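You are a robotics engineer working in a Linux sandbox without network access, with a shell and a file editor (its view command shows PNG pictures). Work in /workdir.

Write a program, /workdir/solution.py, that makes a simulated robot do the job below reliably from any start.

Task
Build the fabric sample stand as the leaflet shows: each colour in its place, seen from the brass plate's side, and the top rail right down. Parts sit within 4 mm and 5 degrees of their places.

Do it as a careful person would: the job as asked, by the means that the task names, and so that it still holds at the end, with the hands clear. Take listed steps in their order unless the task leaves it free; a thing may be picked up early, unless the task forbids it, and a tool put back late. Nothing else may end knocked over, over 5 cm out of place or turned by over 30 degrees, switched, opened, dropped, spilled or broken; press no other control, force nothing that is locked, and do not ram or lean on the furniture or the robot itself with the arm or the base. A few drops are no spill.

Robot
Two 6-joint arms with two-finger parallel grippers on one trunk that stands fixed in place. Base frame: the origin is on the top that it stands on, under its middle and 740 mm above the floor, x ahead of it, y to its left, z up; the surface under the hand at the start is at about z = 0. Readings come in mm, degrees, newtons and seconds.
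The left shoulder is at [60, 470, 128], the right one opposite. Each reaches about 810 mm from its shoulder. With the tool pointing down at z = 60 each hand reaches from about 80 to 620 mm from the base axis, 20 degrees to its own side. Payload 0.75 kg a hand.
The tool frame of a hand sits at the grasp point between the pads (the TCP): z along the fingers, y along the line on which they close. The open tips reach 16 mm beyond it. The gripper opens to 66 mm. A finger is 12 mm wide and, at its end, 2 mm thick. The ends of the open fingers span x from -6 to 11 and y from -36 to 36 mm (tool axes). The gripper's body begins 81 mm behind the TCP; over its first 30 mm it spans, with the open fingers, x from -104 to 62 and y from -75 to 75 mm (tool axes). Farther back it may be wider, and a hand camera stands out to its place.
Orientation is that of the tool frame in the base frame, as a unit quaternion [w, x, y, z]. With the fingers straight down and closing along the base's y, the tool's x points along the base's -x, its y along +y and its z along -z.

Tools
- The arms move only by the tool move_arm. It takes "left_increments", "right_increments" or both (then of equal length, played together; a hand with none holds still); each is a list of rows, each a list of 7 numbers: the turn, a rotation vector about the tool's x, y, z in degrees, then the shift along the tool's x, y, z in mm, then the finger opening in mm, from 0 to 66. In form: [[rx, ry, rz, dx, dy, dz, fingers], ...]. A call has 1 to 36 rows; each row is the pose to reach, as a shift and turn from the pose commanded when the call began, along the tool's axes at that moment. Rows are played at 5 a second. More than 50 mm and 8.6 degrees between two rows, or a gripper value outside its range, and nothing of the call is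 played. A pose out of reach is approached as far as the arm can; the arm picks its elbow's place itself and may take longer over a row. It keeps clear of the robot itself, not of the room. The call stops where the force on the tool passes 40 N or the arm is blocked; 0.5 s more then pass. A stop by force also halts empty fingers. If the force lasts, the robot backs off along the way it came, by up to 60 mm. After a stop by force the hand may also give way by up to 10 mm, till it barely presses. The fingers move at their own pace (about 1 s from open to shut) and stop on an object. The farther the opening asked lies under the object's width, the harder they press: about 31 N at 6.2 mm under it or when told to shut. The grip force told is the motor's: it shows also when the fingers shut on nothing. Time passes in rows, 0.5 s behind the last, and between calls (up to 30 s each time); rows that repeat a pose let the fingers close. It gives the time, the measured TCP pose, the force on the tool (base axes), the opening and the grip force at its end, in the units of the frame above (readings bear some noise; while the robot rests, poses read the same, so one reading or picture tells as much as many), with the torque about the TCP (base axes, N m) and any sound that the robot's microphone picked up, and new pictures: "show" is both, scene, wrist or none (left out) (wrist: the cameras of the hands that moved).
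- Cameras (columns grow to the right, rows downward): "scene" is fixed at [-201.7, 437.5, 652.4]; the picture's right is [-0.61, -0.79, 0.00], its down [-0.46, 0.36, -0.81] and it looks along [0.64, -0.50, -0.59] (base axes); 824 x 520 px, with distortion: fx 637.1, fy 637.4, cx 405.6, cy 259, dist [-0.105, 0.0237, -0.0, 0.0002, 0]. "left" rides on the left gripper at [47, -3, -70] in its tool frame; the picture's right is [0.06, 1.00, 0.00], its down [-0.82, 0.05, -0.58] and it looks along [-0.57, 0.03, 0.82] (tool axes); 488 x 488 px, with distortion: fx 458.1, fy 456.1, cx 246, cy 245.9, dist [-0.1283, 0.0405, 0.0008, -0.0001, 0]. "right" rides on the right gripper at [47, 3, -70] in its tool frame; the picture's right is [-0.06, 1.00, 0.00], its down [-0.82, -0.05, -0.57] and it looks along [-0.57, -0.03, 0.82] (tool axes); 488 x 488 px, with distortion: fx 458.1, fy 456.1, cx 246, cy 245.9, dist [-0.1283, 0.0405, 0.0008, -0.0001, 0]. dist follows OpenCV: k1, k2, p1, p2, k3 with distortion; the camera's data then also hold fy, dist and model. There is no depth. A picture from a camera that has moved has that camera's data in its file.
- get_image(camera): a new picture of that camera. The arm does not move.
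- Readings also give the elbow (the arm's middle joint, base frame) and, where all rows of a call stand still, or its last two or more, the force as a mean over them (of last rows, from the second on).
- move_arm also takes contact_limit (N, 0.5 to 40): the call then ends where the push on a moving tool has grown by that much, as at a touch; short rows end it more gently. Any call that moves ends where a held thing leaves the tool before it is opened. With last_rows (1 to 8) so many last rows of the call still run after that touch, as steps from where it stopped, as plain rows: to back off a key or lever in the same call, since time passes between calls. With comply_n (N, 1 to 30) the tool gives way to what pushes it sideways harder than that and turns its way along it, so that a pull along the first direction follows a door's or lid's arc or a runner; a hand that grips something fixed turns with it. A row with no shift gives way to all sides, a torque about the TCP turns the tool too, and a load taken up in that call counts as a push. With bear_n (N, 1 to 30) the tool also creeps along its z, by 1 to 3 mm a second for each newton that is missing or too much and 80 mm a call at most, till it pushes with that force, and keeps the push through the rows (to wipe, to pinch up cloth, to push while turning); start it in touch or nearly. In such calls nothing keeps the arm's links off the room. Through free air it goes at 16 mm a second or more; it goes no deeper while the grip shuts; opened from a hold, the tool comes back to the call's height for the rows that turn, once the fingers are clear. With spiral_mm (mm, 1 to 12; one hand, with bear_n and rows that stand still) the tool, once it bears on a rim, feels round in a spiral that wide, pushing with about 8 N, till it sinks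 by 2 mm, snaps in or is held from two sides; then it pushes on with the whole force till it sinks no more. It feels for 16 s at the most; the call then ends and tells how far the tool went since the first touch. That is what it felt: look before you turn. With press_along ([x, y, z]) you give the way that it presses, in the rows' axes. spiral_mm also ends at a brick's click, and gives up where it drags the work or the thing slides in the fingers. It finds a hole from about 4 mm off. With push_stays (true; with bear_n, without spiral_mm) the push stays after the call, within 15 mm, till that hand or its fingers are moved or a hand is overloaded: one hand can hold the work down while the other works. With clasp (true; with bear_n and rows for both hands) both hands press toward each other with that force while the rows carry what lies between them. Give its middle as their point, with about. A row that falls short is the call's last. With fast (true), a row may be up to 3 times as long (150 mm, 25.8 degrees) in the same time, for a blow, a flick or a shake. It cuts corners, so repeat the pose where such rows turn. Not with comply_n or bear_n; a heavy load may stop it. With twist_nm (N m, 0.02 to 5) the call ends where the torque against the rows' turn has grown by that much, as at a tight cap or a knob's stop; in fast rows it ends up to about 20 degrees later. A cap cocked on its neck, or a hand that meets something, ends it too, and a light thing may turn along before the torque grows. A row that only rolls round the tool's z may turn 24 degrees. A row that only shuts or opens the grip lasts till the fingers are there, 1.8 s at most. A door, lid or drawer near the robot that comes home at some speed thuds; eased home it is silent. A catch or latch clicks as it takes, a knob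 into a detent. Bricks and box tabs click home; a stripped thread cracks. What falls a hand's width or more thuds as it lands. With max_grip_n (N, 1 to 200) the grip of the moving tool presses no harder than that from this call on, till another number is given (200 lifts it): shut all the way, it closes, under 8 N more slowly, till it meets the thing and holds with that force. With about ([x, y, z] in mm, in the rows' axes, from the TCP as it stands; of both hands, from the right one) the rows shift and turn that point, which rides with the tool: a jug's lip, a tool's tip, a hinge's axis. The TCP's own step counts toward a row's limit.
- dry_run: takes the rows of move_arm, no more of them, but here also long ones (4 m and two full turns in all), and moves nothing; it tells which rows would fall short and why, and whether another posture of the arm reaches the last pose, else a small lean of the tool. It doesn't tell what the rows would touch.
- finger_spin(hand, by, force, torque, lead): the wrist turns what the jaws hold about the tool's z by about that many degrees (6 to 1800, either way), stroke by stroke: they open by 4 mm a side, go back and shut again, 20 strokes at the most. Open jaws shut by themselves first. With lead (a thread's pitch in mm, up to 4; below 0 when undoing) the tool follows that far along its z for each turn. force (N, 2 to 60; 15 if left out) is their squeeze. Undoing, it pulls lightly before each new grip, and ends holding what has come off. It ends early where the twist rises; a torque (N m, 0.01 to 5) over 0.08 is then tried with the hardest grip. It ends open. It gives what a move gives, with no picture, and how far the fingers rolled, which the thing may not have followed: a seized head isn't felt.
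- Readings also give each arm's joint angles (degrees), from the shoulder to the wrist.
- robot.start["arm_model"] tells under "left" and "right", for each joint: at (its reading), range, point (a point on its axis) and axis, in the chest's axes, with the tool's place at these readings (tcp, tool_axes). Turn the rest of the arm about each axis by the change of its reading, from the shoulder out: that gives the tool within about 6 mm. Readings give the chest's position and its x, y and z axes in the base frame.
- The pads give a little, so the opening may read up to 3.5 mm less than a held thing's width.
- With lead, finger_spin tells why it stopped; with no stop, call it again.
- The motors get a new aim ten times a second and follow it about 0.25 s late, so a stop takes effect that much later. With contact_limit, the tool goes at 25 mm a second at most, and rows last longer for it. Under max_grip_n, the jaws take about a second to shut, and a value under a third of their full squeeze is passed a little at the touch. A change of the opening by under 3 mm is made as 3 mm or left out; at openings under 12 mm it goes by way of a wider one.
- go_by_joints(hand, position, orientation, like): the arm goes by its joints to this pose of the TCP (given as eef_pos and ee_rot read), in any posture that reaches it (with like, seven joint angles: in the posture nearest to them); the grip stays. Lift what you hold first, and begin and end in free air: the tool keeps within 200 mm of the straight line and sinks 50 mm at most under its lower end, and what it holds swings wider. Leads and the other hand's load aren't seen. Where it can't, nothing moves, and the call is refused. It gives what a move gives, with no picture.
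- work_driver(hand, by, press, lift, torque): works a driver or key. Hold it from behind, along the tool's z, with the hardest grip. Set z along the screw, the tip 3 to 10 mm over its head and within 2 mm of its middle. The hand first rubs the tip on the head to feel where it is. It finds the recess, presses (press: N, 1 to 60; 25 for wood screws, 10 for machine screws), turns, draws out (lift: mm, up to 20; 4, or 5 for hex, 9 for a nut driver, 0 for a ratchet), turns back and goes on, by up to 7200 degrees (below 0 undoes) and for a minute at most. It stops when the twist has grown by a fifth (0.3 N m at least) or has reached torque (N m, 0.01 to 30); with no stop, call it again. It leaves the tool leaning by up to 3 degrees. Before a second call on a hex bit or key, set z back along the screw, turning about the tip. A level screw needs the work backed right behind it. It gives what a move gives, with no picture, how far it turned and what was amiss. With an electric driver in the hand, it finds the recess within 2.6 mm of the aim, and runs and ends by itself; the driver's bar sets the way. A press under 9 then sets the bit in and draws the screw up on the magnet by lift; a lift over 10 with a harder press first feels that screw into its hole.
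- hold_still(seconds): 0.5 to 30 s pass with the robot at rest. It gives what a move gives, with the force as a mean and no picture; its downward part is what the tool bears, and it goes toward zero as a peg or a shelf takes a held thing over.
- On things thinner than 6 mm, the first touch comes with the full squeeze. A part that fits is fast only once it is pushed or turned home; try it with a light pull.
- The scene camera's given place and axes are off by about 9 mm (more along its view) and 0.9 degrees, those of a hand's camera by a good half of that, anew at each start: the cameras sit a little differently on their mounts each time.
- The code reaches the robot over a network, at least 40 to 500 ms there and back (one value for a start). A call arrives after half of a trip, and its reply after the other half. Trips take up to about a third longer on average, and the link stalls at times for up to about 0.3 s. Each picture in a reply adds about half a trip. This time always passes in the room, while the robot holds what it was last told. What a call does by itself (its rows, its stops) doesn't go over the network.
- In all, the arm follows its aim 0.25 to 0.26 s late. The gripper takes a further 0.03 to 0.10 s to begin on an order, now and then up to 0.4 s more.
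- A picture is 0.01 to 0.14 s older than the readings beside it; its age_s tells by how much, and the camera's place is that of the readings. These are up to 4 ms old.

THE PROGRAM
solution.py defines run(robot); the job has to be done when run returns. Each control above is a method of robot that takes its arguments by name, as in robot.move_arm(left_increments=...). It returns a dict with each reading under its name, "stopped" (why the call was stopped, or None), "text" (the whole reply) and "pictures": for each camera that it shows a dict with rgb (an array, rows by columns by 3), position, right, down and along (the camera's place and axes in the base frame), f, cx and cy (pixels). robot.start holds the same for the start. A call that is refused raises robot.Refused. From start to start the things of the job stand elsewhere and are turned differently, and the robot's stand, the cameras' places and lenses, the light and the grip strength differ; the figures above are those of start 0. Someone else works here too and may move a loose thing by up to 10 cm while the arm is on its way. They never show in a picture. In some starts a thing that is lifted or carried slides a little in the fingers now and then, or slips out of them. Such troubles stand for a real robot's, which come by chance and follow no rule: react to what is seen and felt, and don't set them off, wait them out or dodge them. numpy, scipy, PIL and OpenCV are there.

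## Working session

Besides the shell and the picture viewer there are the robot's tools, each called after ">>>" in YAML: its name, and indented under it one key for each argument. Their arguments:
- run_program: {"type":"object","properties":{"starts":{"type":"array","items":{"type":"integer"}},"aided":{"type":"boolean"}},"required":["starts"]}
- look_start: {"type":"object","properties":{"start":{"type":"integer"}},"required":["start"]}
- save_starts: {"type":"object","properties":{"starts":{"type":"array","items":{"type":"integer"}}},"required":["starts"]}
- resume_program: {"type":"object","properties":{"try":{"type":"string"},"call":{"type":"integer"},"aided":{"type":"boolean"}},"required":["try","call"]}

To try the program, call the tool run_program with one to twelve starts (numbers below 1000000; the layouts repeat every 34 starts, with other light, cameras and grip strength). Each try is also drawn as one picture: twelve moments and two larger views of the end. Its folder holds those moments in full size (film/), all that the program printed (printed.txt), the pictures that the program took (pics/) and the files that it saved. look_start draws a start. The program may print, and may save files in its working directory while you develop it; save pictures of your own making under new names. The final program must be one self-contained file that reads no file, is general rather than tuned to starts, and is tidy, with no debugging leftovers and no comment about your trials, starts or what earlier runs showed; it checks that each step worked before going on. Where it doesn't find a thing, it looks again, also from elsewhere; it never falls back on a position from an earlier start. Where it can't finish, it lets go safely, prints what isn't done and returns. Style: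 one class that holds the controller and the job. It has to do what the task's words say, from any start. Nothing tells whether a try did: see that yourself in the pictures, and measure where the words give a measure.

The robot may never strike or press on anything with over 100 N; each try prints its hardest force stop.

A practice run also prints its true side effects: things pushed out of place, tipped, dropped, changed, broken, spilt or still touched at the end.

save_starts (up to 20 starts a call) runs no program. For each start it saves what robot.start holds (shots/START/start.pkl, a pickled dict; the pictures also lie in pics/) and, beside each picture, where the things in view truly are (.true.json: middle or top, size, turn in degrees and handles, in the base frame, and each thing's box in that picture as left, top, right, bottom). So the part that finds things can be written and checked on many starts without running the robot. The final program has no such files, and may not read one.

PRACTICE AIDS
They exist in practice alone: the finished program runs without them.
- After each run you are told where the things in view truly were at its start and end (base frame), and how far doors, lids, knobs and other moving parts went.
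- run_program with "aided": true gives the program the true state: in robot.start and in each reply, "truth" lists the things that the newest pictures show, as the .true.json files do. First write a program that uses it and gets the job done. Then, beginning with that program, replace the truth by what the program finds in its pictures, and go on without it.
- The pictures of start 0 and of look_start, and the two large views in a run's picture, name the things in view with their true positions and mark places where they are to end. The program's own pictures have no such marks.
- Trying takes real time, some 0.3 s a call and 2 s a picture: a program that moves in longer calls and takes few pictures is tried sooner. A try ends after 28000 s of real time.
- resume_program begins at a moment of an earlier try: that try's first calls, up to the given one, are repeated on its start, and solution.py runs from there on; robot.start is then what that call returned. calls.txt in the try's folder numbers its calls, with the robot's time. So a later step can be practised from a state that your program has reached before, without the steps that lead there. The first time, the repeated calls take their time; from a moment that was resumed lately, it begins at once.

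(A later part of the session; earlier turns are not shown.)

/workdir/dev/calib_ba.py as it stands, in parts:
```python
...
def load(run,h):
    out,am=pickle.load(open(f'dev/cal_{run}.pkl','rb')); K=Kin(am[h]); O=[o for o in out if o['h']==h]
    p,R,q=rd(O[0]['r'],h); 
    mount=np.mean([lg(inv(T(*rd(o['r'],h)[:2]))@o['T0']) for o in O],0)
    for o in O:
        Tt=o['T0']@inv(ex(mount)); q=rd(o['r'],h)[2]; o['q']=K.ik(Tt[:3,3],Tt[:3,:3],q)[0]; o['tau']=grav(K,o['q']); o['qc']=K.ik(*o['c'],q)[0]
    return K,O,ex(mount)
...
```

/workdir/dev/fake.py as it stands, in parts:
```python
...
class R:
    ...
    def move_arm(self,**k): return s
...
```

```bash
cd /workdir; cat > dev/mot0.py <<'E'
import numpy as np, cv2, pickle
from scipy.spatial.transform import Rotation
inv=np.linalg.inv; norm=np.linalg.norm
def frame(at=(0,0,0),turn=(0,0,0)):
    m=np.eye(4); m[:3,:3]=cv2.Rodrigues(np.radians(np.array(turn,float)))[0]; m[:3,3]=at; return m
def rot(axis,deg):
    c,s=np.cos(np.radians(deg)),np.sin(np.radians(deg)); i,j=(axis+1)%3,(axis+2)%3
    m=np.eye(4); m[i,i]=m[j,j]=c; m[j,i]=s; m[i,j]=-s; return m
def coords(m): return np.r_[m[:3,3],Rotation.from_matrix(m[:3,:3]).as_rotvec(degrees=True)]
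def put(m,p): return p@m[:3,:3].T+m[:3,3]
UP=(59.55,300.); FORE=300.; HAND=199.7; SIDE={'left':1,'right':-1}
DOWN=rot(1,180)
def links(h,q):
    s=-SIDE[h]
    a=frame((60,470*SIDE[h],128))@rot(2,s*q[0])@rot(1,q[1]); b=a@frame((UP[0],0,UP[1]))@rot(1,q[2])
    c=b@frame((0,0,FORE))@rot(2,s*q[3])@rot(1,q[4]); return a,b,c,c@frame((0,0,HAND))@rot(2,s*q[5])
def fk(h,q): return links(h,q)[3]
def ik(h,m):
    s=-SIDE[h]; w=m[:3,3]-HAND*m[:3,2]-(60,470*SIDE[h],128); d=norm(w); u=np.hypot(*UP)
    if d>u+FORE-2: return None
    off=np.degrees(np.arctan2(*UP)); az=np.degrees(np.arctan2(w[1],w[0]))
    q1=np.degrees(np.arctan2(np.hypot(w[0],w[1]),w[2])-np.arccos((u*u+d*d-FORE**2)/(2*u*d)))-off
    q2=180-np.degrees(np.arccos((u*u+FORE**2-d*d)/(2*u*FORE)))+off
    r=(rot(2,az)@rot(1,q1+q2))[:3,:3].T@m[:3,:3]
    return np.array([s*az,q1,q2,s*np.degrees(np.arctan2(r[1,2],r[0,2])),np.degrees(np.arccos(r[2,2])),s*np.degrees(np.arctan2(r[2,1],-r[2,0]))])
def jac(f,x,e=1e-3):
    y=f(x); return np.stack([(f(x+d)-y)/e for d in np.eye(len(x))*e],-1)
class M:
    def __init__(s,robot):
        s.robot=robot; s.q={}; s.aim={}; s.gap={h:66. for h in SIDE}; s.take(robot.start); s.log=[]
        s.bias={h:np.zeros(6) for h in SIDE}; s.band={h:np.array([.15,1.0,.45,.15,.2,.12]) for h in SIDE}; s.way={h:np.zeros(6) for h in SIDE}
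    def take(s,r):
        s.last=r
        for h in SIDE:
            q=np.delete(r[h+'_joint angles'],2); m=np.eye(4); m[:3,3]=r[h+'_eef_pos']; m[:3,:3]=Rotation.from_quat(np.roll(r[h+'_ee_rot'],-1)).as_matrix()
            f=lambda x:coords(inv(m)@fk(h,x))/[.1,.1,.1,.04,.04,.04]
            J=jac(f,q); s.q[h]=q-np.linalg.solve(J.T@J+np.eye(6)/.04**2,J.T@f(q))
        return r
    def sync(s,h,q):
        m=fk(h,q); r=s.take(s.robot.go_by_joints(hand=h,position=m[:3,3].tolist(),orientation=np.roll(Rotation.from_matrix(m[:3,:3]).as_quat(),1).tolist(),like=np.insert(q,2,0).tolist())); s.aim[h]=m; return r
    def follow(s,h,path,gap=None,hold=1,learn=True,**kw):
        if gap is not None: s.gap[h]=gap
        prev=s.q[h]; q0=prev; aims=[]; way=s.way[h].copy(); ref=prev.copy()
        for q in path:
            mv=np.abs(q-ref)>0.03; way[mv]=np.sign(q-ref)[mv]; ref[mv]=q[mv]
            aims.append(q+s.bias[h]+s.band[h]*way)
        aims+=[aims[-1]]*hold; poses=[]; last=s.aim[h]
        for a in aims:
            m=fk(h,a); d=coords(inv(last)@m); n=int(max(norm(d[:3])/48,norm(d[3:])/8.3))+1
            poses+=[last@frame(d[:3]*k/n,d[3:]*k/n) for k in range(1,n+1)]; last=m
        while poses:
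            part,poses=poses[:36],poses[36:]
            rows=[[*np.roll(coords(inv(s.aim[h])@m),3).tolist(),float(s.gap[h])] for m in part]
            r=s.take(s.robot.move_arm(**{h+'_increments':rows},**(kw if not poses else {}))); s.aim[h]=part[-1]
            if r['stopped'] or 'reach' in r['text']: print('STOP',r['stopped'],[l for l in r['text'].split('\n') if 'reach' in l]); break
        s.way[h]=way; e=path[-1]-s.q[h]
        s.log.append(dict(h=h,q0=q0,goal=path[-1],q=s.q[h],aim=aims[-1],way=way,n=len(path),t=r['t'],F=r[h+'_ft_force']))
        if learn:
            mv=(np.abs(s.q[h]-q0)>0.1)|(e*way>0)
            s.bias[h]=s.bias[h]+0.6*e*mv; s.band[h]=np.maximum(0.03,s.band[h]+0.15*e*way*mv)
        return r
    def joints(s,h,q,**kw):
        q0=s.q[h]; d=coords(inv(fk(h,q0))@fk(h,q)); n=int(max(np.abs(q-q0).max()/5,norm(d[:3])/25))+2
        t=np.linspace(0,1,n+1)[1:]; return s.follow(h,[q0+(q-q0)*k for k in t*t*(3-2*t)],**kw)
    def line(s,h,m,step=8,**kw):
        m0=fk(h,s.q[h]); d=coords(inv(m0)@m); n=int(max(norm(d[:3])/step,norm(d[3:])/4))+1
        t=np.linspace(0,1,n+1)[1:]; t=1-(1-t)**1.5
        return s.follow(h,[ik(h,m0@frame(d[:3]*k,d[3:]*k)) for k in t],**kw)
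E
cat dev/mot0.py > solution.py; cat >> solution.py <<'E'
def run(robot):
    s=M(robot); out=open('out.txt','w'); rng=np.random.default_rng(0); np.set_printoptions(suppress=True,linewidth=200)
    for h in SIDE: s.sync(h,ik(h,frame((300,400*SIDE[h],300))@DOWN))
    for h in SIDE:
        sd=SIDE[h]
        for k in range(10):
            if k%2: R=rot(1,-25)@DOWN; p=np.array([rng.uniform(280,335),sd*rng.uniform(-30,130),185]); tip=rot(1,25)[:3,:3]@[0,0,0]
            else: R=rot(0,-sd*rng.uniform(15,45))@rot(2,-90*sd)@DOWN; p=np.array([rng.uniform(280,335),sd*rng.uniform(0,100),215])
            goal=frame(p)@R; tip=inv(goal)@frame(p-[0,0,120 if k%2 else 50])
            if ik(h,frame((0,0,30))@goal) is None: continue
            def err(g): return (coords(fk(h,s.q[h])@tip@inv(frame(coords(g@tip)[:3]))@frame())[:0], (fk(h,s.q[h])@tip)[:3,3]-(g@tip)[:3,3], coords(fk(h,s.q[h])@inv(g))[3:])[1:]
            def rep(tag,g):
                a,b=err(g); print(h,k,tag,a.round(1),b.round(1),(s.log[-1]['goal']-s.q[h]).round(2),s.way[h],file=out)
            s.joints(h,ik(h,frame((0,0,30))@goal)); rep('up   ',frame((0,0,30))@goal)
            s.line(h,goal); rep('hover',goal)
            for i in range(2):
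                s.line(h,goal); rep('corr ',goal)
            g=frame((0,0,-6))@goal; s.line(h,g,step=2); rep('down ',g)
            s.line(h,frame((0,0,30))@goal)
            s.joints(h,ik(h,frame((300+rng.uniform(-50,50),300*sd,300))@R))
        s.joints(h,ik(h,frame((300,400*sd,300))@DOWN))
    out.close(); pickle.dump(s.log,open('log.pkl','wb'))
E
python3 - <<'E'
import sys,pickle; sys.path.insert(0,'dev')
from mot0 import *
L=pickle.load(open('runs/006_start0/log.pkl','rb'))
for h in SIDE:
    D=[]
    for t,r,c in L:
        q=np.delete(r[h+'_joint angles'],2); m=np.eye(4); m[:3,3]=r[h+'_eef_pos']; m[:3,:3]=Rotation.from_quat(np.roll(r[h+'_ee_rot'],-1)).as_matrix()
        if t=='cal_'+h: D.append(np.r_[coords(inv(m)@fk(h,q)),ik(h,m)-q])
    print(np.mean(D,0).round(2),np.std(D,0).round(2))
E
```

```text
[ 0.16 -0.06 -0.12  0.02  0.04  0.03 -0.02  0.01  0.02  0.02 -0.03  0.01] [0.24 0.24 0.25 0.05 0.06 0.06 0.03 0.04 0.07 0.12 0.08 0.12]
[ 0.11 -0.   -0.02  0.02  0.05 -0.07  0.01  0.   -0.01 -0.03  0.01  0.1 ] [0.25 0.22 0.2  0.06 0.06 0.06 0.05 0.04 0.05 0.1  0.08 0.1 ]
```

>>> run_program:
  starts: [3]
  aided: true

```text
start 3: the program ran to its end; ended at 346 s after 144 calls; force stops 0; side effects: none; picture: runs/009_start3/film.png
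truly, at the start (base frame, mm): grooved post middle [477.0, 391.0, 81.0], turned -96.0 degrees; grooved post middle [472.0, 344.0, 81.0], turned -96.0 degrees; grooved post middle [468.0, 296.0, 81.0], turned -96.0 degrees; grooved post middle [463.0, 248.0, 81.0], turned -96.0 degrees; grooved post middle [458.0, 200.0, 81.0], turned -96.0 degrees; fabric tile middle [259.0, -265.0, 34.0], turned -123.0 degrees; fabric tile middle [284.0, 239.0, 34.0], turned -95.0 degrees; fabric tile middle [188.0, 248.0, 34.0], turned -95.0 degrees; fabric tile middle [340.0, -317.0, 34.0], turned -123.0 degrees; fabric tile middle [332.0, 235.0, 34.0], turned -95.0 degrees; fabric tile middle [299.0, -291.0, 34.0], turned -123.0 degrees; fabric tile middle [219.0, -239.0, 34.0], turned -123.0 degrees; fabric tile middle [236.0, 243.0, 34.0], turned -95.0 degrees; top rail middle [424.0, -185.0, 10.0], turned -93.0 degrees; tile holder middle [279.0, -278.0, 10.0], turned -123.0 degrees; post holder middle [468.0, 296.0, 14.0], turned -96.0 degrees
truly, at the end (base frame, mm): grooved post middle [477.0, 391.0, 81.0], turned -96.0 degrees; grooved post middle [472.0, 344.0, 81.0], turned -96.0 degrees; grooved post middle [468.0, 296.0, 81.0], turned -96.0 degrees; grooved post middle [463.0, 248.0, 81.0], turned -96.0 degrees; grooved post middle [458.0, 200.0, 81.0], turned -96.0 degrees; fabric tile middle [259.0, -265.0, 34.0], turned -123.0 degrees; fabric tile middle [284.0, 239.0, 34.0], turned -95.0 degrees; fabric tile middle [188.0, 248.0, 34.0], turned -95.0 degrees; fabric tile middle [340.0, -317.0, 34.0], turned -123.0 degrees; fabric tile middle [332.0, 235.0, 34.0], turned -95.0 degrees; fabric tile middle [299.0, -291.0, 34.0], turned -123.0 degrees; fabric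 tile middle [219.0, -239.0, 34.0], turned -123.0 degrees; fabric tile middle [236.0, 243.0, 34.0], turned -95.0 degrees; top rail middle [424.0, -185.0, 10.0], turned -93.0 degrees; tile holder middle [279.0, -278.0, 10.0], turned -123.0 degrees; tile holder middle [260.0, 241.0, 10.0], turned -95.0 degrees
```

```bash
cd /workdir; cat $(ls -d runs/* | tail -1)/out.txt | head -60
```

```text
left 0 up    [  0.4   1.  -13.3] [1.6 0.7 0.1] [-0.08 -1.16 -0.32  0.47 -0.12 -0.3 ] [ 1.  1. -1.  1. -1. -1.]
left 0 hover [-0.1  0.4 -7.2] [ 1.1  0.5 -0.1] [-0.05 -0.91  0.3   0.28 -0.53 -0.25] [-1. -1.  1.  1. -1. -1.]
left 0 corr  [-0.1  0.4 -4.6] [ 0.3  0.4 -0.2] [ 0.12 -0.37 -0.23 -0.32  0.01  0.41] [-1. -1.  1.  1. -1. -1.]
left 0 corr  [ 0.8 -1.3  2.1] [-0.4 -0.5  0.3] [-0.16  0.2  -0.03  0.31  0.55 -0.32] [ 1. -1. -1. -1. -1.  1.]
left 0 down  [-0.9  0.9 -2. ] [-0.1  0.2  0.1] [ 0.08  0.22 -0.75 -0.42  0.48  0.31] [-1.  1.  1.  1. -1. -1.]
left 1 up    [-1.1 -0.6 -4.3] [0.4 0.7 0.3] [ 0.1  -0.77  0.39 -0.41 -0.29 -0.05] [ 1.  1. -1. -1. -1.  1.]
left 1 hover [-1.5 -0.5 -0.6] [-0.   0.3 -0.1] [ 0.01 -0.02 -0.   -0.34  0.01  0.23] [ 1. -1.  1. -1. -1.  1.]
left 1 corr  [ 0.7 -0.3  0.3] [-0.1 -0.3  0.3] [-0.1   0.01 -0.03  0.29  0.04 -0.49] [ 1. -1.  1. -1. -1.  1.]
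left 1 corr  [-0.6 -0.3  0.4] [-0.1  0.1  0.3] [-0.02 -0.01  0.12 -0.11 -0.17 -0.21] [-1. -1. -1.  1.  1. -1.]
left 1 down  [ 0.5 -0.2 -0.5] [-0.1  0.1  0.1] [ 0.15 -0.03 -0.03 -0.13  0.16  0.02] [-1.  1.  1. -1. -1.  1.]
left 2 up    [0.6 1.5 0.6] [-0.  -0.2 -0.2] [ 0.2   0.18 -0.11 -0.03 -0.11  0.41] [-1.  1. -1.  1. -1. -1.]
left 2 hover [-1.3  1.7 -2.8] [ 0.4 -0.1 -0.1] [-0.14  0.18 -0.61  0.32  0.28  0.02] [ 1.  1.  1.  1. -1. -1.]
left 2 corr  [ 0.9  0.1 -1.1] [ 0.2 -0.2 -0.1] [-0.02 -0.18  0.1   0.24  0.01  0.06] [-1.  1. -1.  1.  1. -1.]
left 2 corr  [ 0.6  0.  -1.3] [0.1 0.2 0.1] [ 0.09 -0.2   0.02 -0.07  0.01  0.01] [-1. -1.  1.  1.  1.  1.]
left 2 down  [-0.1  0.   1.5] [0.  0.1 0.2] [-0.    0.06  0.22  0.11 -0.24 -0.39] [ 1. -1.  1.  1. -1. -1.]
left 3 up    [-2.3 -0.4 -1.6] [ 0.   0.6 -0.3] [ 0.13 -0.07 -0.05 -0.65  0.1   0.52] [ 1.  1. -1. -1. -1.  1.]
left 3 hover [-1.4  0.1  0.7] [ 0.4  0.3 -0.4] [-0.05 -0.2   0.47 -0.28 -0.5   0.66] [ 1.  1.  1. -1. -1.  1.]
left 3 corr  [ 1.6  1.2 -1.6] [ 0.2 -0.1  0.5] [ 0.12 -0.18 -0.12  0.25  0.01 -0.45] [-1. -1.  1. -1. -1.  1.]
left 3 corr  [-2.  -2.1 -1.5] [-0.3  0.6 -0.2] [ 0.11 -0.16  0.07 -0.66  0.3   0.35] [ 1. -1. -1.  1. -1. -1.]
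left 3 down  [0.2 0.8 0.2] [ 0.2 -0.1 -0. ] [-0.09  0.02 -0.03  0.2  -0.15 -0.07] [ 1.  1.  1. -1. -1.  1.]
left 4 up    [ 1.5  0.2 -1. ] [ 0.2 -0.6 -0. ] [-0.15 -0.01 -0.09  0.59  0.37 -0.02] [-1.  1. -1.  1. -1. -1.]
left 4 hover [ 0.1  1.3 -1.7] [0.4 0.1 0.1] [-0.   -0.09 -0.05  0.38 -0.14 -0.32] [-1.  1.  1.  1. -1. -1.]
left 4 corr  [ 0.8 -0.7  1.1] [-0.2  0.  -0. ] [ 0.11 -0.09  0.25 -0.2  -0.1   0.17] [-1. -1. -1.  1. -1. -1.]
left 4 corr  [ 0.5  1.4 -2.7] [ 0.2  0.  -0. ] [ 0.12 -0.07 -0.35  0.02  0.16  0.26] [ 1. -1.  1. -1. -1.  1.]
left 4 down  [-1.4 -1.5  2.2] [-0.2  0.1 -0.1] [-0.15  0.05  0.28 -0.18 -0.23 -0.11] [ 1.  1.  1.  1. -1. -1.]
left 5 up    [ 1.7 -0.3 -2.6] [0.1 0.1 0.3] [ 0.22 -0.41  0.17 -0.06  0.09 -0.14] [ 1.  1. -1. -1. -1.  1.]
left 5 hover [-0.4  2.2 -1.1] [0.4 0.3 0.3] [ 0.1  -0.14  0.07 -0.12 -0.42  0.  ] [ 1. -1.  1. -1. -1.  1.]
left 5 corr  [-0.1  0.1 -2.1] [ 0.1  0.1 -0. ] [ 0.05 -0.17 -0.1  -0.08  0.13  0.01] [ 1. -1.  1. -1. -1.  1.]
left 5 corr  [-0.7  0.9 -1.6] [0.3 0.2 0.1] [ 0.03 -0.16 -0.01 -0.13 -0.16 -0.01] [ 1. -1. -1. -1.  1.  1.]
left 5 down  [-0.4 -0.2  0.5] [ 0.1 -0.1 -0.3] [-0.11  0.05 -0.02  0.09  0.01  0.2 ] [ 1. -1.  1. -1. -1.  1.]
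left 6 up    [-0.5 -1.2 -0.7] [ 0.  -0.1  0. ] [-0.23 -0.06 -0.04  0.19  0.21 -0.23] [-1.  1. -1.  1. -1. -1.]
left 6 hover [-0.3 -0.8 -0.2] [ 0.2  0.  -0. ] [-0.15 -0.27  0.4   0.15 -0.3  -0.19] [-1. -1.  1.  1. -1. -1.]
left 6 corr  [ 0.3  0.2 -1.5] [ 0.3  0.1 -0. ] [-0.01 -0.26  0.14  0.11 -0.17  0.  ] [-1. -1.  1.  1. -1. -1.]
left 6 corr  [ 0.2  0.5 -3.5] [ 0.3  0.1 -0. ] [-0.   -0.24 -0.25  0.11  0.14  0.03] [-1. -1.  1.  1. -1. -1.]
left 6 down  [-0.5 -0.2 -1.5] [0.1 0.3 0.1] [ 0.02 -0.18 -0.01 -0.17 -0.05 -0.05] [-1. -1.  1.  1. -1. -1.]
left 7 up    [-0.6 -2.9  3.4] [-0.6 -0.1  0.1] [-0.15  0.18  0.4  -0.12 -0.05 -0.2 ] [ 1.  1. -1. -1. -1.  1.]
left 7 hover [ 2.3 -1.4  1.4] [-0.2 -0.1  0.6] [ 0.14 -0.3   0.62  0.08 -0.27 -0.38] [-1.  1.  1. -1. -1.  1.]
left 7 corr  [-0.7 -0.9 -1.9] [ 0.1  0.1 -0.3] [-0.09 -0.26 -0.01 -0.06  0.18  0.13] [ 1. -1.  1.  1. -1. -1.]
left 7 corr  [-1.1  3.5 -3. ] [0.8 0.3 0. ] [-0.   -0.26 -0.16  0.02 -0.41  0.15] [-1. -1.  1. -1.  1.  1.]
left 7 down  [ 0.3 -1.3  0.5] [-0.2 -0.1 -0.1] [ 0.    0.01  0.08 -0.04  0.15  0.04] [-1. -1.  1. -1. -1.  1.]
left 8 up    [0.6 0.9 2.3] [ 0.1 -0.9  0.1] [-0.3   0.44 -0.08  0.93  0.3  -0.37] [ 1.  1. -1.  1. -1. -1.]
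left 8 hover [-0.8  0.2  0.5] [ 0.3 -0.3 -0.1] [-0.26  0.13  0.03  0.53 -0.05 -0.29] [-1.  1.  1.  1. -1. -1.]
left 8 corr  [-0.2 -0.8 -1.9] [-0.2  0.2 -0.2] [ 0.1  -0.18 -0.21 -0.56  0.23  0.55] [-1.  1.  1.  1. -1. -1.]
left 8 corr  [-0.1  1.  -2. ] [ 0.3  0.2 -0.2] [ 0.11 -0.19 -0.02 -0.04 -0.28  0.26] [ 1. -1. -1. -1.  1.  1.]
left 8 down  [ 0.  -0.   0.1] [ 0.1 -0.1  0.1] [-0.11  0.01  0.05  0.29  0.03 -0.34] [ 1. -1.  1.  1. -1. -1.]
left 9 up    [-0.5  0.1 -1. ] [-0.1  0.4 -0. ] [ 0.25  0.01 -0.1  -0.46  0.17  0.29] [ 1.  1. -1. -1. -1.  1.]
left 9 hover [-0.7  1.6 -0.4] [0.3 0.1 0.2] [-0.05 -0.02 -0.03  0.03 -0.32 -0.09] [ 1.  1.  1. -1. -1.  1.]
left 9 corr  [-0.4  1.8 -2.7] [0.5 0.1 0.1] [-0.02 -0.31 -0.06  0.06 -0.22 -0.06] [-1.  1.  1. -1. -1. -1.]
left 9 corr  [-1.4 -1.7 -2.7] [-0.   0.5 -0.3] [ 0.11 -0.33  0.07 -0.54  0.31  0.39] [-1. -1. -1.  1. -1. -1.]
left 9 down  [1.  1.2 0.6] [ 0.3 -0.2  0.2] [-0.01 -0.1   0.21  0.25 -0.4  -0.14] [ 1. -1.  1. -1. -1.  1.]
right 0 up    [ -0.6  -1.4 -11.8] [-1.5  1.  -0. ] [-0.03 -1.1  -0.44  0.2  -0.19 -0.13] [ 1.  1. -1.  1. -1. -1.]
right 0 hover [ 0.  -0.5 -5.3] [-0.6  0.5  0.1] [ 0.04 -0.63 -0.03  0.02 -0.16  0.13] [-1. -1.  1.  1. -1. -1.]
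right 0 corr  [ 0.8  1.3 -0.7] [ 0.3  0.1 -0.1] [ 0.07 -0.15 -0.02 -0.23  0.34  0.04] [ 1. -1. -1.  1. -1.  1.]
right 0 corr  [ 0.9 -0.7  0. ] [-0.2 -0.3 -0.1] [-0.06  0.03  0.02  0.41  0.03 -0.24] [ 1. -1. -1. -1.  1.  1.]
right 0 down  [-0.9 -1.8 -2. ] [-0.4  0.2  0.1] [ 0.01 -0.03 -0.22  0.11 -0.23 -0.  ] [-1.  1.  1.  1. -1. -1.]
right 1 up    [-1.3  0.7 -3.3] [0.  0.8 0.3] [ 0.33 -0.22 -0.08 -0.82  0.32  0.57] [ 1.  1. -1. -1. -1.  1.]
right 1 hover [-2.1 -2.7 -2.2] [-0.5  0.4 -0.1] [ 0.   -0.   -0.3  -0.23 -0.25  0.07] [ 1.  1.  1. -1. -1.  1.]
right 1 corr  [ 0.2  0.9 -0. ] [-0.  -0.1 -0.2] [-0.13 -0.22  0.28  0.18 -0.19 -0.32] [ 1.  1. -1. -1. -1.  1.]
right 1 corr  [ 0.5 -0.4 -1.5] [-0.1  0.5  0.2] [ 0.35 -0.22  0.17 -0.48  0.03  0.69] [-1. -1.  1.  1. -1. -1.]
right 1 down  [ 0.1 -0.6 -0.3] [-0.1 -0.1 -0. ] [-0.04 -0.01 -0.07  0.14 -0.05 -0.06] [ 1. -1.  1. -1. -1.  1.]
```

```bash
cd /workdir; ls; ls dev runs; cat dev/mot0.py; cat solution.py | head -80
```

```text
dev
pics
runs
shots
solution.py
start0
dev:
006_start0.png
006_start3.png
a.png
b.png
bases.py
cal_006_start0.pkl
cal_006_start3.pkl
calib_ba.py
calib_fit.py
calib_run.py
fake.py
kin.py
lib0.py
logsheet.py
m0.png
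m12.png
m18.png
m24.png
m30.png
m6.png
mont.py
mont2.py
mot0.py
plot.py
sheet.py
top_a.png
top_b.png
vis0.py

runs:
002_start1
004_start0
005_start0
005_start3
006_start0
006_start3
007_start0
008_start0
009_start3
import numpy as np, cv2, pickle
from scipy.spatial.transform import Rotation
inv=np.linalg.inv; norm=np.linalg.norm
def frame(at=(0,0,0),turn=(0,0,0)):
    m=np.eye(4); m[:3,:3]=cv2.Rodrigues(np.radians(np.array(turn,float)))[0]; m[:3,3]=at; return m
def rot(axis,deg):
    c,s=np.cos(np.radians(deg)),np.sin(np.radians(deg)); i,j=(axis+1)%3,(axis+2)%3
    m=np.eye(4); m[i,i]=m[j,j]=c; m[j,i]=s; m[i,j]=-s; return m
def coords(m): return np.r_[m[:3,3],Rotation.from_matrix(m[:3,:3]).as_rotvec(degrees=True)]
def put(m,p): return p@m[:3,:3].T+m[:3,3]
UP=(59.55,300.); FORE=300.; HAND=199.7; SIDE={'left':1,'right':-1}
DOWN=rot(1,180)
def links(h,q):
    s=-SIDE[h]
    a=frame((60,470*SIDE[h],128))@rot(2,s*q[0])@rot(1,q[1]); b=a@frame((UP[0],0,UP[1]))@rot(1,q[2])
    c=b@frame((0,0,FORE))@rot(2,s*q[3])@rot(1,q[4]); return a,b,c,c@frame((0,0,HAND))@rot(2,s*q[5])
def fk(h,q): return links(h,q)[3]
def ik(h,m):
    s=-SIDE[h]; w=m[:3,3]-HAND*m[:3,2]-(60,470*SIDE[h],128); d=norm(w); u=np.hypot(*UP)
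    if d>u+FORE-2: return None
    off=np.degrees(np.arctan2(*UP)); az=np.degrees(np.arctan2(w[1],w[0]))
    q1=np.degrees(np.arctan2(np.hypot(w[0],w[1]),w[2])-np.arccos((u*u+d*d-FORE**2)/(2*u*d)))-off
    q2=180-np.degrees(np.arccos((u*u+FORE**2-d*d)/(2*u*FORE)))+off
    r=(rot(2,az)@rot(1,q1+q2))[:3,:3].T@m[:3,:3]
    return np.array([s*az,q1,q2,s*np.degrees(np.arctan2(r[1,2],r[0,2])),np.degrees(np.arccos(r[2,2])),s*np.degrees(np.arctan2(r[2,1],-r[2,0]))])
def jac(f,x,e=1e-3):
    y=f(x); return np.stack([(f(x+d)-y)/e for d in np.eye(len(x))*e],-1)
class M:
    def __init__(s,robot):
        s.robot=robot; s.q={}; s.aim={}; s.gap={h:66. for h in SIDE}; s.take(robot.start); s.log=[]
        s.bias={h:np.zeros(6) for h in SIDE}; s.band={h:np.array([.15,1.0,.45,.15,.2,.12]) for h in SIDE}; s.way={h:np.zeros(6) for h in SIDE}
    def take(s,r):
        s.last=r
        for h in SIDE:
            q=np.delete(r[h+'_joint angles'],2); m=np.eye(4); m[:3,3]=r[h+'_eef_pos']; m[:3,:3]=Rotation.from_quat(np.roll(r[h+'_ee_rot'],-1)).as_matrix()
            f=lambda x:coords(inv(m)@fk(h,x))/[.1,.1,.1,.04,.04,.04]
            J=jac(f,q); s.q[h]=q-np.linalg.solve(J.T@J+np.eye(6)/.04**2,J.T@f(q))
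        return r
    def sync(s,h,q):
        m=fk(h,q); r=s.take(s.robot.go_by_joints(hand=h,position=m[:3,3].tolist(),orientation=np.roll(Rotation.from_matrix(m[:3,:3]).as_quat(),1).tolist(),like=np.insert(q,2,0).tolist())); s.aim[h]=m; return r
    def follow(s,h,path,gap=None,hold=1,learn=True,**kw):
        if gap is not None: s.gap[h]=gap
        prev=s.q[h]; q0=prev; aims=[]; way=s.way[h].copy(); ref=prev.copy()
        for q in path:
            mv=np.abs(q-ref)>0.03; way[mv]=np.sign(q-ref)[mv]; ref[mv]=q[mv]
            aims.append(q+s.bias[h]+s.band[h]*way)
        aims+=[aims[-1]]*hold; poses=[]; last=s.aim[h]
        for a in aims:
            m=fk(h,a); d=coords(inv(last)@m); n=int(max(norm(d[:3])/48,norm(d[3:])/8.3))+1
            poses+=[last@frame(d[:3]*k/n,d[3:]*k/n) for k in range(1,n+1)]; last=m
        while poses:
            part,poses=poses[:36],poses[36:]
            rows=[[*np.roll(coords(inv(s.aim[h])@m),3).tolist(),float(s.gap[h])] for m in part]
            r=s.take(s.robot.move_arm(**{h+'_increments':rows},**(kw if not poses else {}))); s.aim[h]=part[-1]
            if r['stopped'] or 'reach' in r['text']: print('STOP',r['stopped'],[l for l in r['text'].split('\n') if 'reach' in l]); break
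        s.way[h]=way; e=path[-1]-s.q[h]
        s.log.append(dict(h=h,q0=q0,goal=path[-1],q=s.q[h],aim=aims[-1],way=way,n=len(path),t=r['t'],F=r[h+'_ft_force']))
        if learn:
            mv=(np.abs(s.q[h]-q0)>0.1)|(e*way>0)
            s.bias[h]=s.bias[h]+0.6*e*mv; s.band[h]=np.maximum(0.03,s.band[h]+0.15*e*way*mv)
        return r
    def joints(s,h,q,**kw):
        q0=s.q[h]; d=coords(inv(fk(h,q0))@fk(h,q)); n=int(max(np.abs(q-q0).max()/5,norm(d[:3])/25))+2
        t=np.linspace(0,1,n+1)[1:]; return s.follow(h,[q0+(q-q0)*k for k in t*t*(3-2*t)],**kw)
    def line(s,h,m,step=8,**kw):
        m0=fk(h,s.q[h]); d=coords(inv(m0)@m); n=int(max(norm(d[:3])/step,norm(d[3:])/4))+1
        t=np.linspace(0,1,n+1)[1:]; t=1-(1-t)**1.5
        return s.follow(h,[ik(h,m0@frame(d[:3]*k,d[3:]*k)) for k in t],**kw)
import numpy as np, cv2, pickle
from scipy.spatial.transform import Rotation
inv=np.linalg.inv; norm=np.linalg.norm
def frame(at=(0,0,0),turn=(0,0,0)):
    m=np.eye(4); m[:3,:3]=cv2.Rodrigues(np.radians(np.array(turn,float)))[0]; m[:3,3]=at; return m
def rot(axis,deg):
    c,s=np.cos(np.radians(deg)),np.sin(np.radians(deg)); i,j=(axis+1)%3,(axis+2)%3
    m=np.eye(4); m[i,i]=m[j,j]=c; m[j,i]=s; m[i,j]=-s; return m
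def coords(m): return np.r_[m[:3,3],Rotation.from_matrix(m[:3,:3]).as_rotvec(degrees=True)]
def put(m,p): return p@m[:3,:3].T+m[:3,3]
UP=(59.55,300.); FORE=300.; HAND=199.7; SIDE={'left':1,'right':-1}
DOWN=rot(1,180)
def links(h,q):
    s=-SIDE[h]
    a=frame((60,470*SIDE[h],128))@rot(2,s*q[0])@rot(1,q[1]); b=a@frame((UP[0],0,UP[1]))@rot(1,q[2])
    c=b@frame((0,0,FORE))@rot(2,s*q[3])@rot(1,q[4]); return a,b,c,c@frame((0,0,HAND))@rot(2,s*q[5])
def fk(h,q): return links(h,q)[3]
def ik(h,m):
    s=-SIDE[h]; w=m[:3,3]-HAND*m[:3,2]-(60,470*SIDE[h],128); d=norm(w); u=np.hypot(*UP)
    if d>u+FORE-2: return None
    off=np.degrees(np.arctan2(*UP)); az=np.degrees(np.arctan2(w[1],w[0]))
    q1=np.degrees(np.arctan2(np.hypot(w[0],w[1]),w[2])-np.arccos((u*u+d*d-FORE**2)/(2*u*d)))-off
    q2=180-np.degrees(np.arccos((u*u+FORE**2-d*d)/(2*u*FORE)))+off
    r=(rot(2,az)@rot(1,q1+q2))[:3,:3].T@m[:3,:3]
    return np.array([s*az,q1,q2,s*np.degrees(np.arctan2(r[1,2],r[0,2])),np.degrees(np.arccos(r[2,2])),s*np.degrees(np.arctan2(r[2,1],-r[2,0]))])
def jac(f,x,e=1e-3):
    y=f(x); return np.stack([(f(x+d)-y)/e for d in np.eye(len(x))*e],-1)
class M:
    def __init__(s,robot):
        s.robot=robot; s.q={}; s.aim={}; s.gap={h:66. for h in SIDE}; s.take(robot.start); s.log=[]
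        s.bias={h:np.zeros(6) for h in SIDE}; s.band={h:np.array([.15,1.0,.45,.15,.2,.12]) for h in SIDE}; s.way={h:np.zeros(6) for h in SIDE}
    def take(s,r):
        s.last=r
        for h in SIDE:
            q=np.delete(r[h+'_joint angles'],2); m=np.eye(4); m[:3,3]=r[h+'_eef_pos']; m[:3,:3]=Rotation.from_quat(np.roll(r[h+'_ee_rot'],-1)).as_matrix()
            f=lambda x:coords(inv(m)@fk(h,x))/[.1,.1,.1,.04,.04,.04]
            J=jac(f,q); s.q[h]=q-np.linalg.solve(J.T@J+np.eye(6)/.04**2,J.T@f(q))
        return r
    def sync(s,h,q):
        m=fk(h,q); r=s.take(s.robot.go_by_joints(hand=h,position=m[:3,3].tolist(),orientation=np.roll(Rotation.from_matrix(m[:3,:3]).as_quat(),1).tolist(),like=np.insert(q,2,0).tolist())); s.aim[h]=m; return r
    def follow(s,h,path,gap=None,hold=1,learn=True,**kw):
        if gap is not None: s.gap[h]=gap
        prev=s.q[h]; q0=prev; aims=[]; way=s.way[h].copy(); ref=prev.copy()
        for q in path:
            mv=np.abs(q-ref)>0.03; way[mv]=np.sign(q-ref)[mv]; ref[mv]=q[mv]
            aims.append(q+s.bias[h]+s.band[h]*way)
        aims+=[aims[-1]]*hold; poses=[]; last=s.aim[h]
        for a in aims:
            m=fk(h,a); d=coords(inv(last)@m); n=int(max(norm(d[:3])/48,norm(d[3:])/8.3))+1
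            poses+=[last@frame(d[:3]*k/n,d[3:]*k/n) for k in range(1,n+1)]; last=m
        while poses:
            part,poses=poses[:36],poses[36:]
            rows=[[*np.roll(coords(inv(s.aim[h])@m),3).tolist(),float(s.gap[h])] for m in part]
            r=s.take(s.robot.move_arm(**{h+'_increments':rows},**(kw if not poses else {}))); s.aim[h]=part[-1]
            if r['stopped'] or 'reach' in r['text']: print('STOP',r['stopped'],[l for l in r['text'].split('\n') if 'reach' in l]); break
        s.way[h]=way; e=path[-1]-s.q[h]
        s.log.append(dict(h=h,q0=q0,goal=path[-1],q=s.q[h],aim=aims[-1],way=way,n=len(path),t=r['t'],F=r[h+'_ft_force']))
        if learn:
            mv=(np.abs(s.q[h]-q0)>0.1)|(e*way>0)
            s.bias[h]=s.bias[h]+0.6*e*mv; s.band[h]=np.maximum(0.03,s.band[h]+0.15*e*way*mv)
        return r
    def joints(s,h,q,**kw):
        q0=s.q[h]; d=coords(inv(fk(h,q0))@fk(h,q)); n=int(max(np.abs(q-q0).max()/5,norm(d[:3])/25))+2
        t=np.linspace(0,1,n+1)[1:]; return s.follow(h,[q0+(q-q0)*k for k in t*t*(3-2*t)],**kw)
    def line(s,h,m,step=8,**kw):
        m0=fk(h,s.q[h]); d=coords(inv(m0)@m); n=int(max(norm(d[:3])/step,norm(d[3:])/4))+1
        t=np.linspace(0,1,n+1)[1:]; t=1-(1-t)**1.5
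        return s.follow(h,[ik(h,m0@frame(d[:3]*k,d[3:]*k)) for k in t],**kw)
def run(robot):
    s=M(robot); out=open('out.txt','w'); rng=np.random.default_rng(0); np.set_printoptions(suppress=True,linewidth=200)
    for h in SIDE: s.sync(h,ik(h,frame((300,400*SIDE[h],300))@DOWN))
    for h in SIDE:
        sd=SIDE[h]
        for k in range(10):
            if k%2: R=rot(1,-25)@DOWN; p=np.array([rng.uniform(280,335),sd*rng.uniform(-30,130),185]); tip=rot(1,25)[:3,:3]@[0,0,0]
            else: R=rot(0,-sd*rng.uniform(15,45))@rot(2,-90*sd)@DOWN; p=np.array([rng.uniform(280,335),sd*rng.uniform(0,100),215])
            goal=frame(p)@R; tip=inv(goal)@frame(p-[0,0,120 if k%2 else 50])
            if ik(h,frame((0,0,30))@goal) is None: continue
            def err(g): return (coords(fk(h,s.q[h])@tip@inv(frame(coords(g@tip)[:3]))@frame())[:0], (fk(h,s.q[h])@tip)[:3,3]-(g@tip)[:3,3], coords(fk(h,s.q[h])@inv(g))[3:])[1:]
            def rep(tag,g):
```

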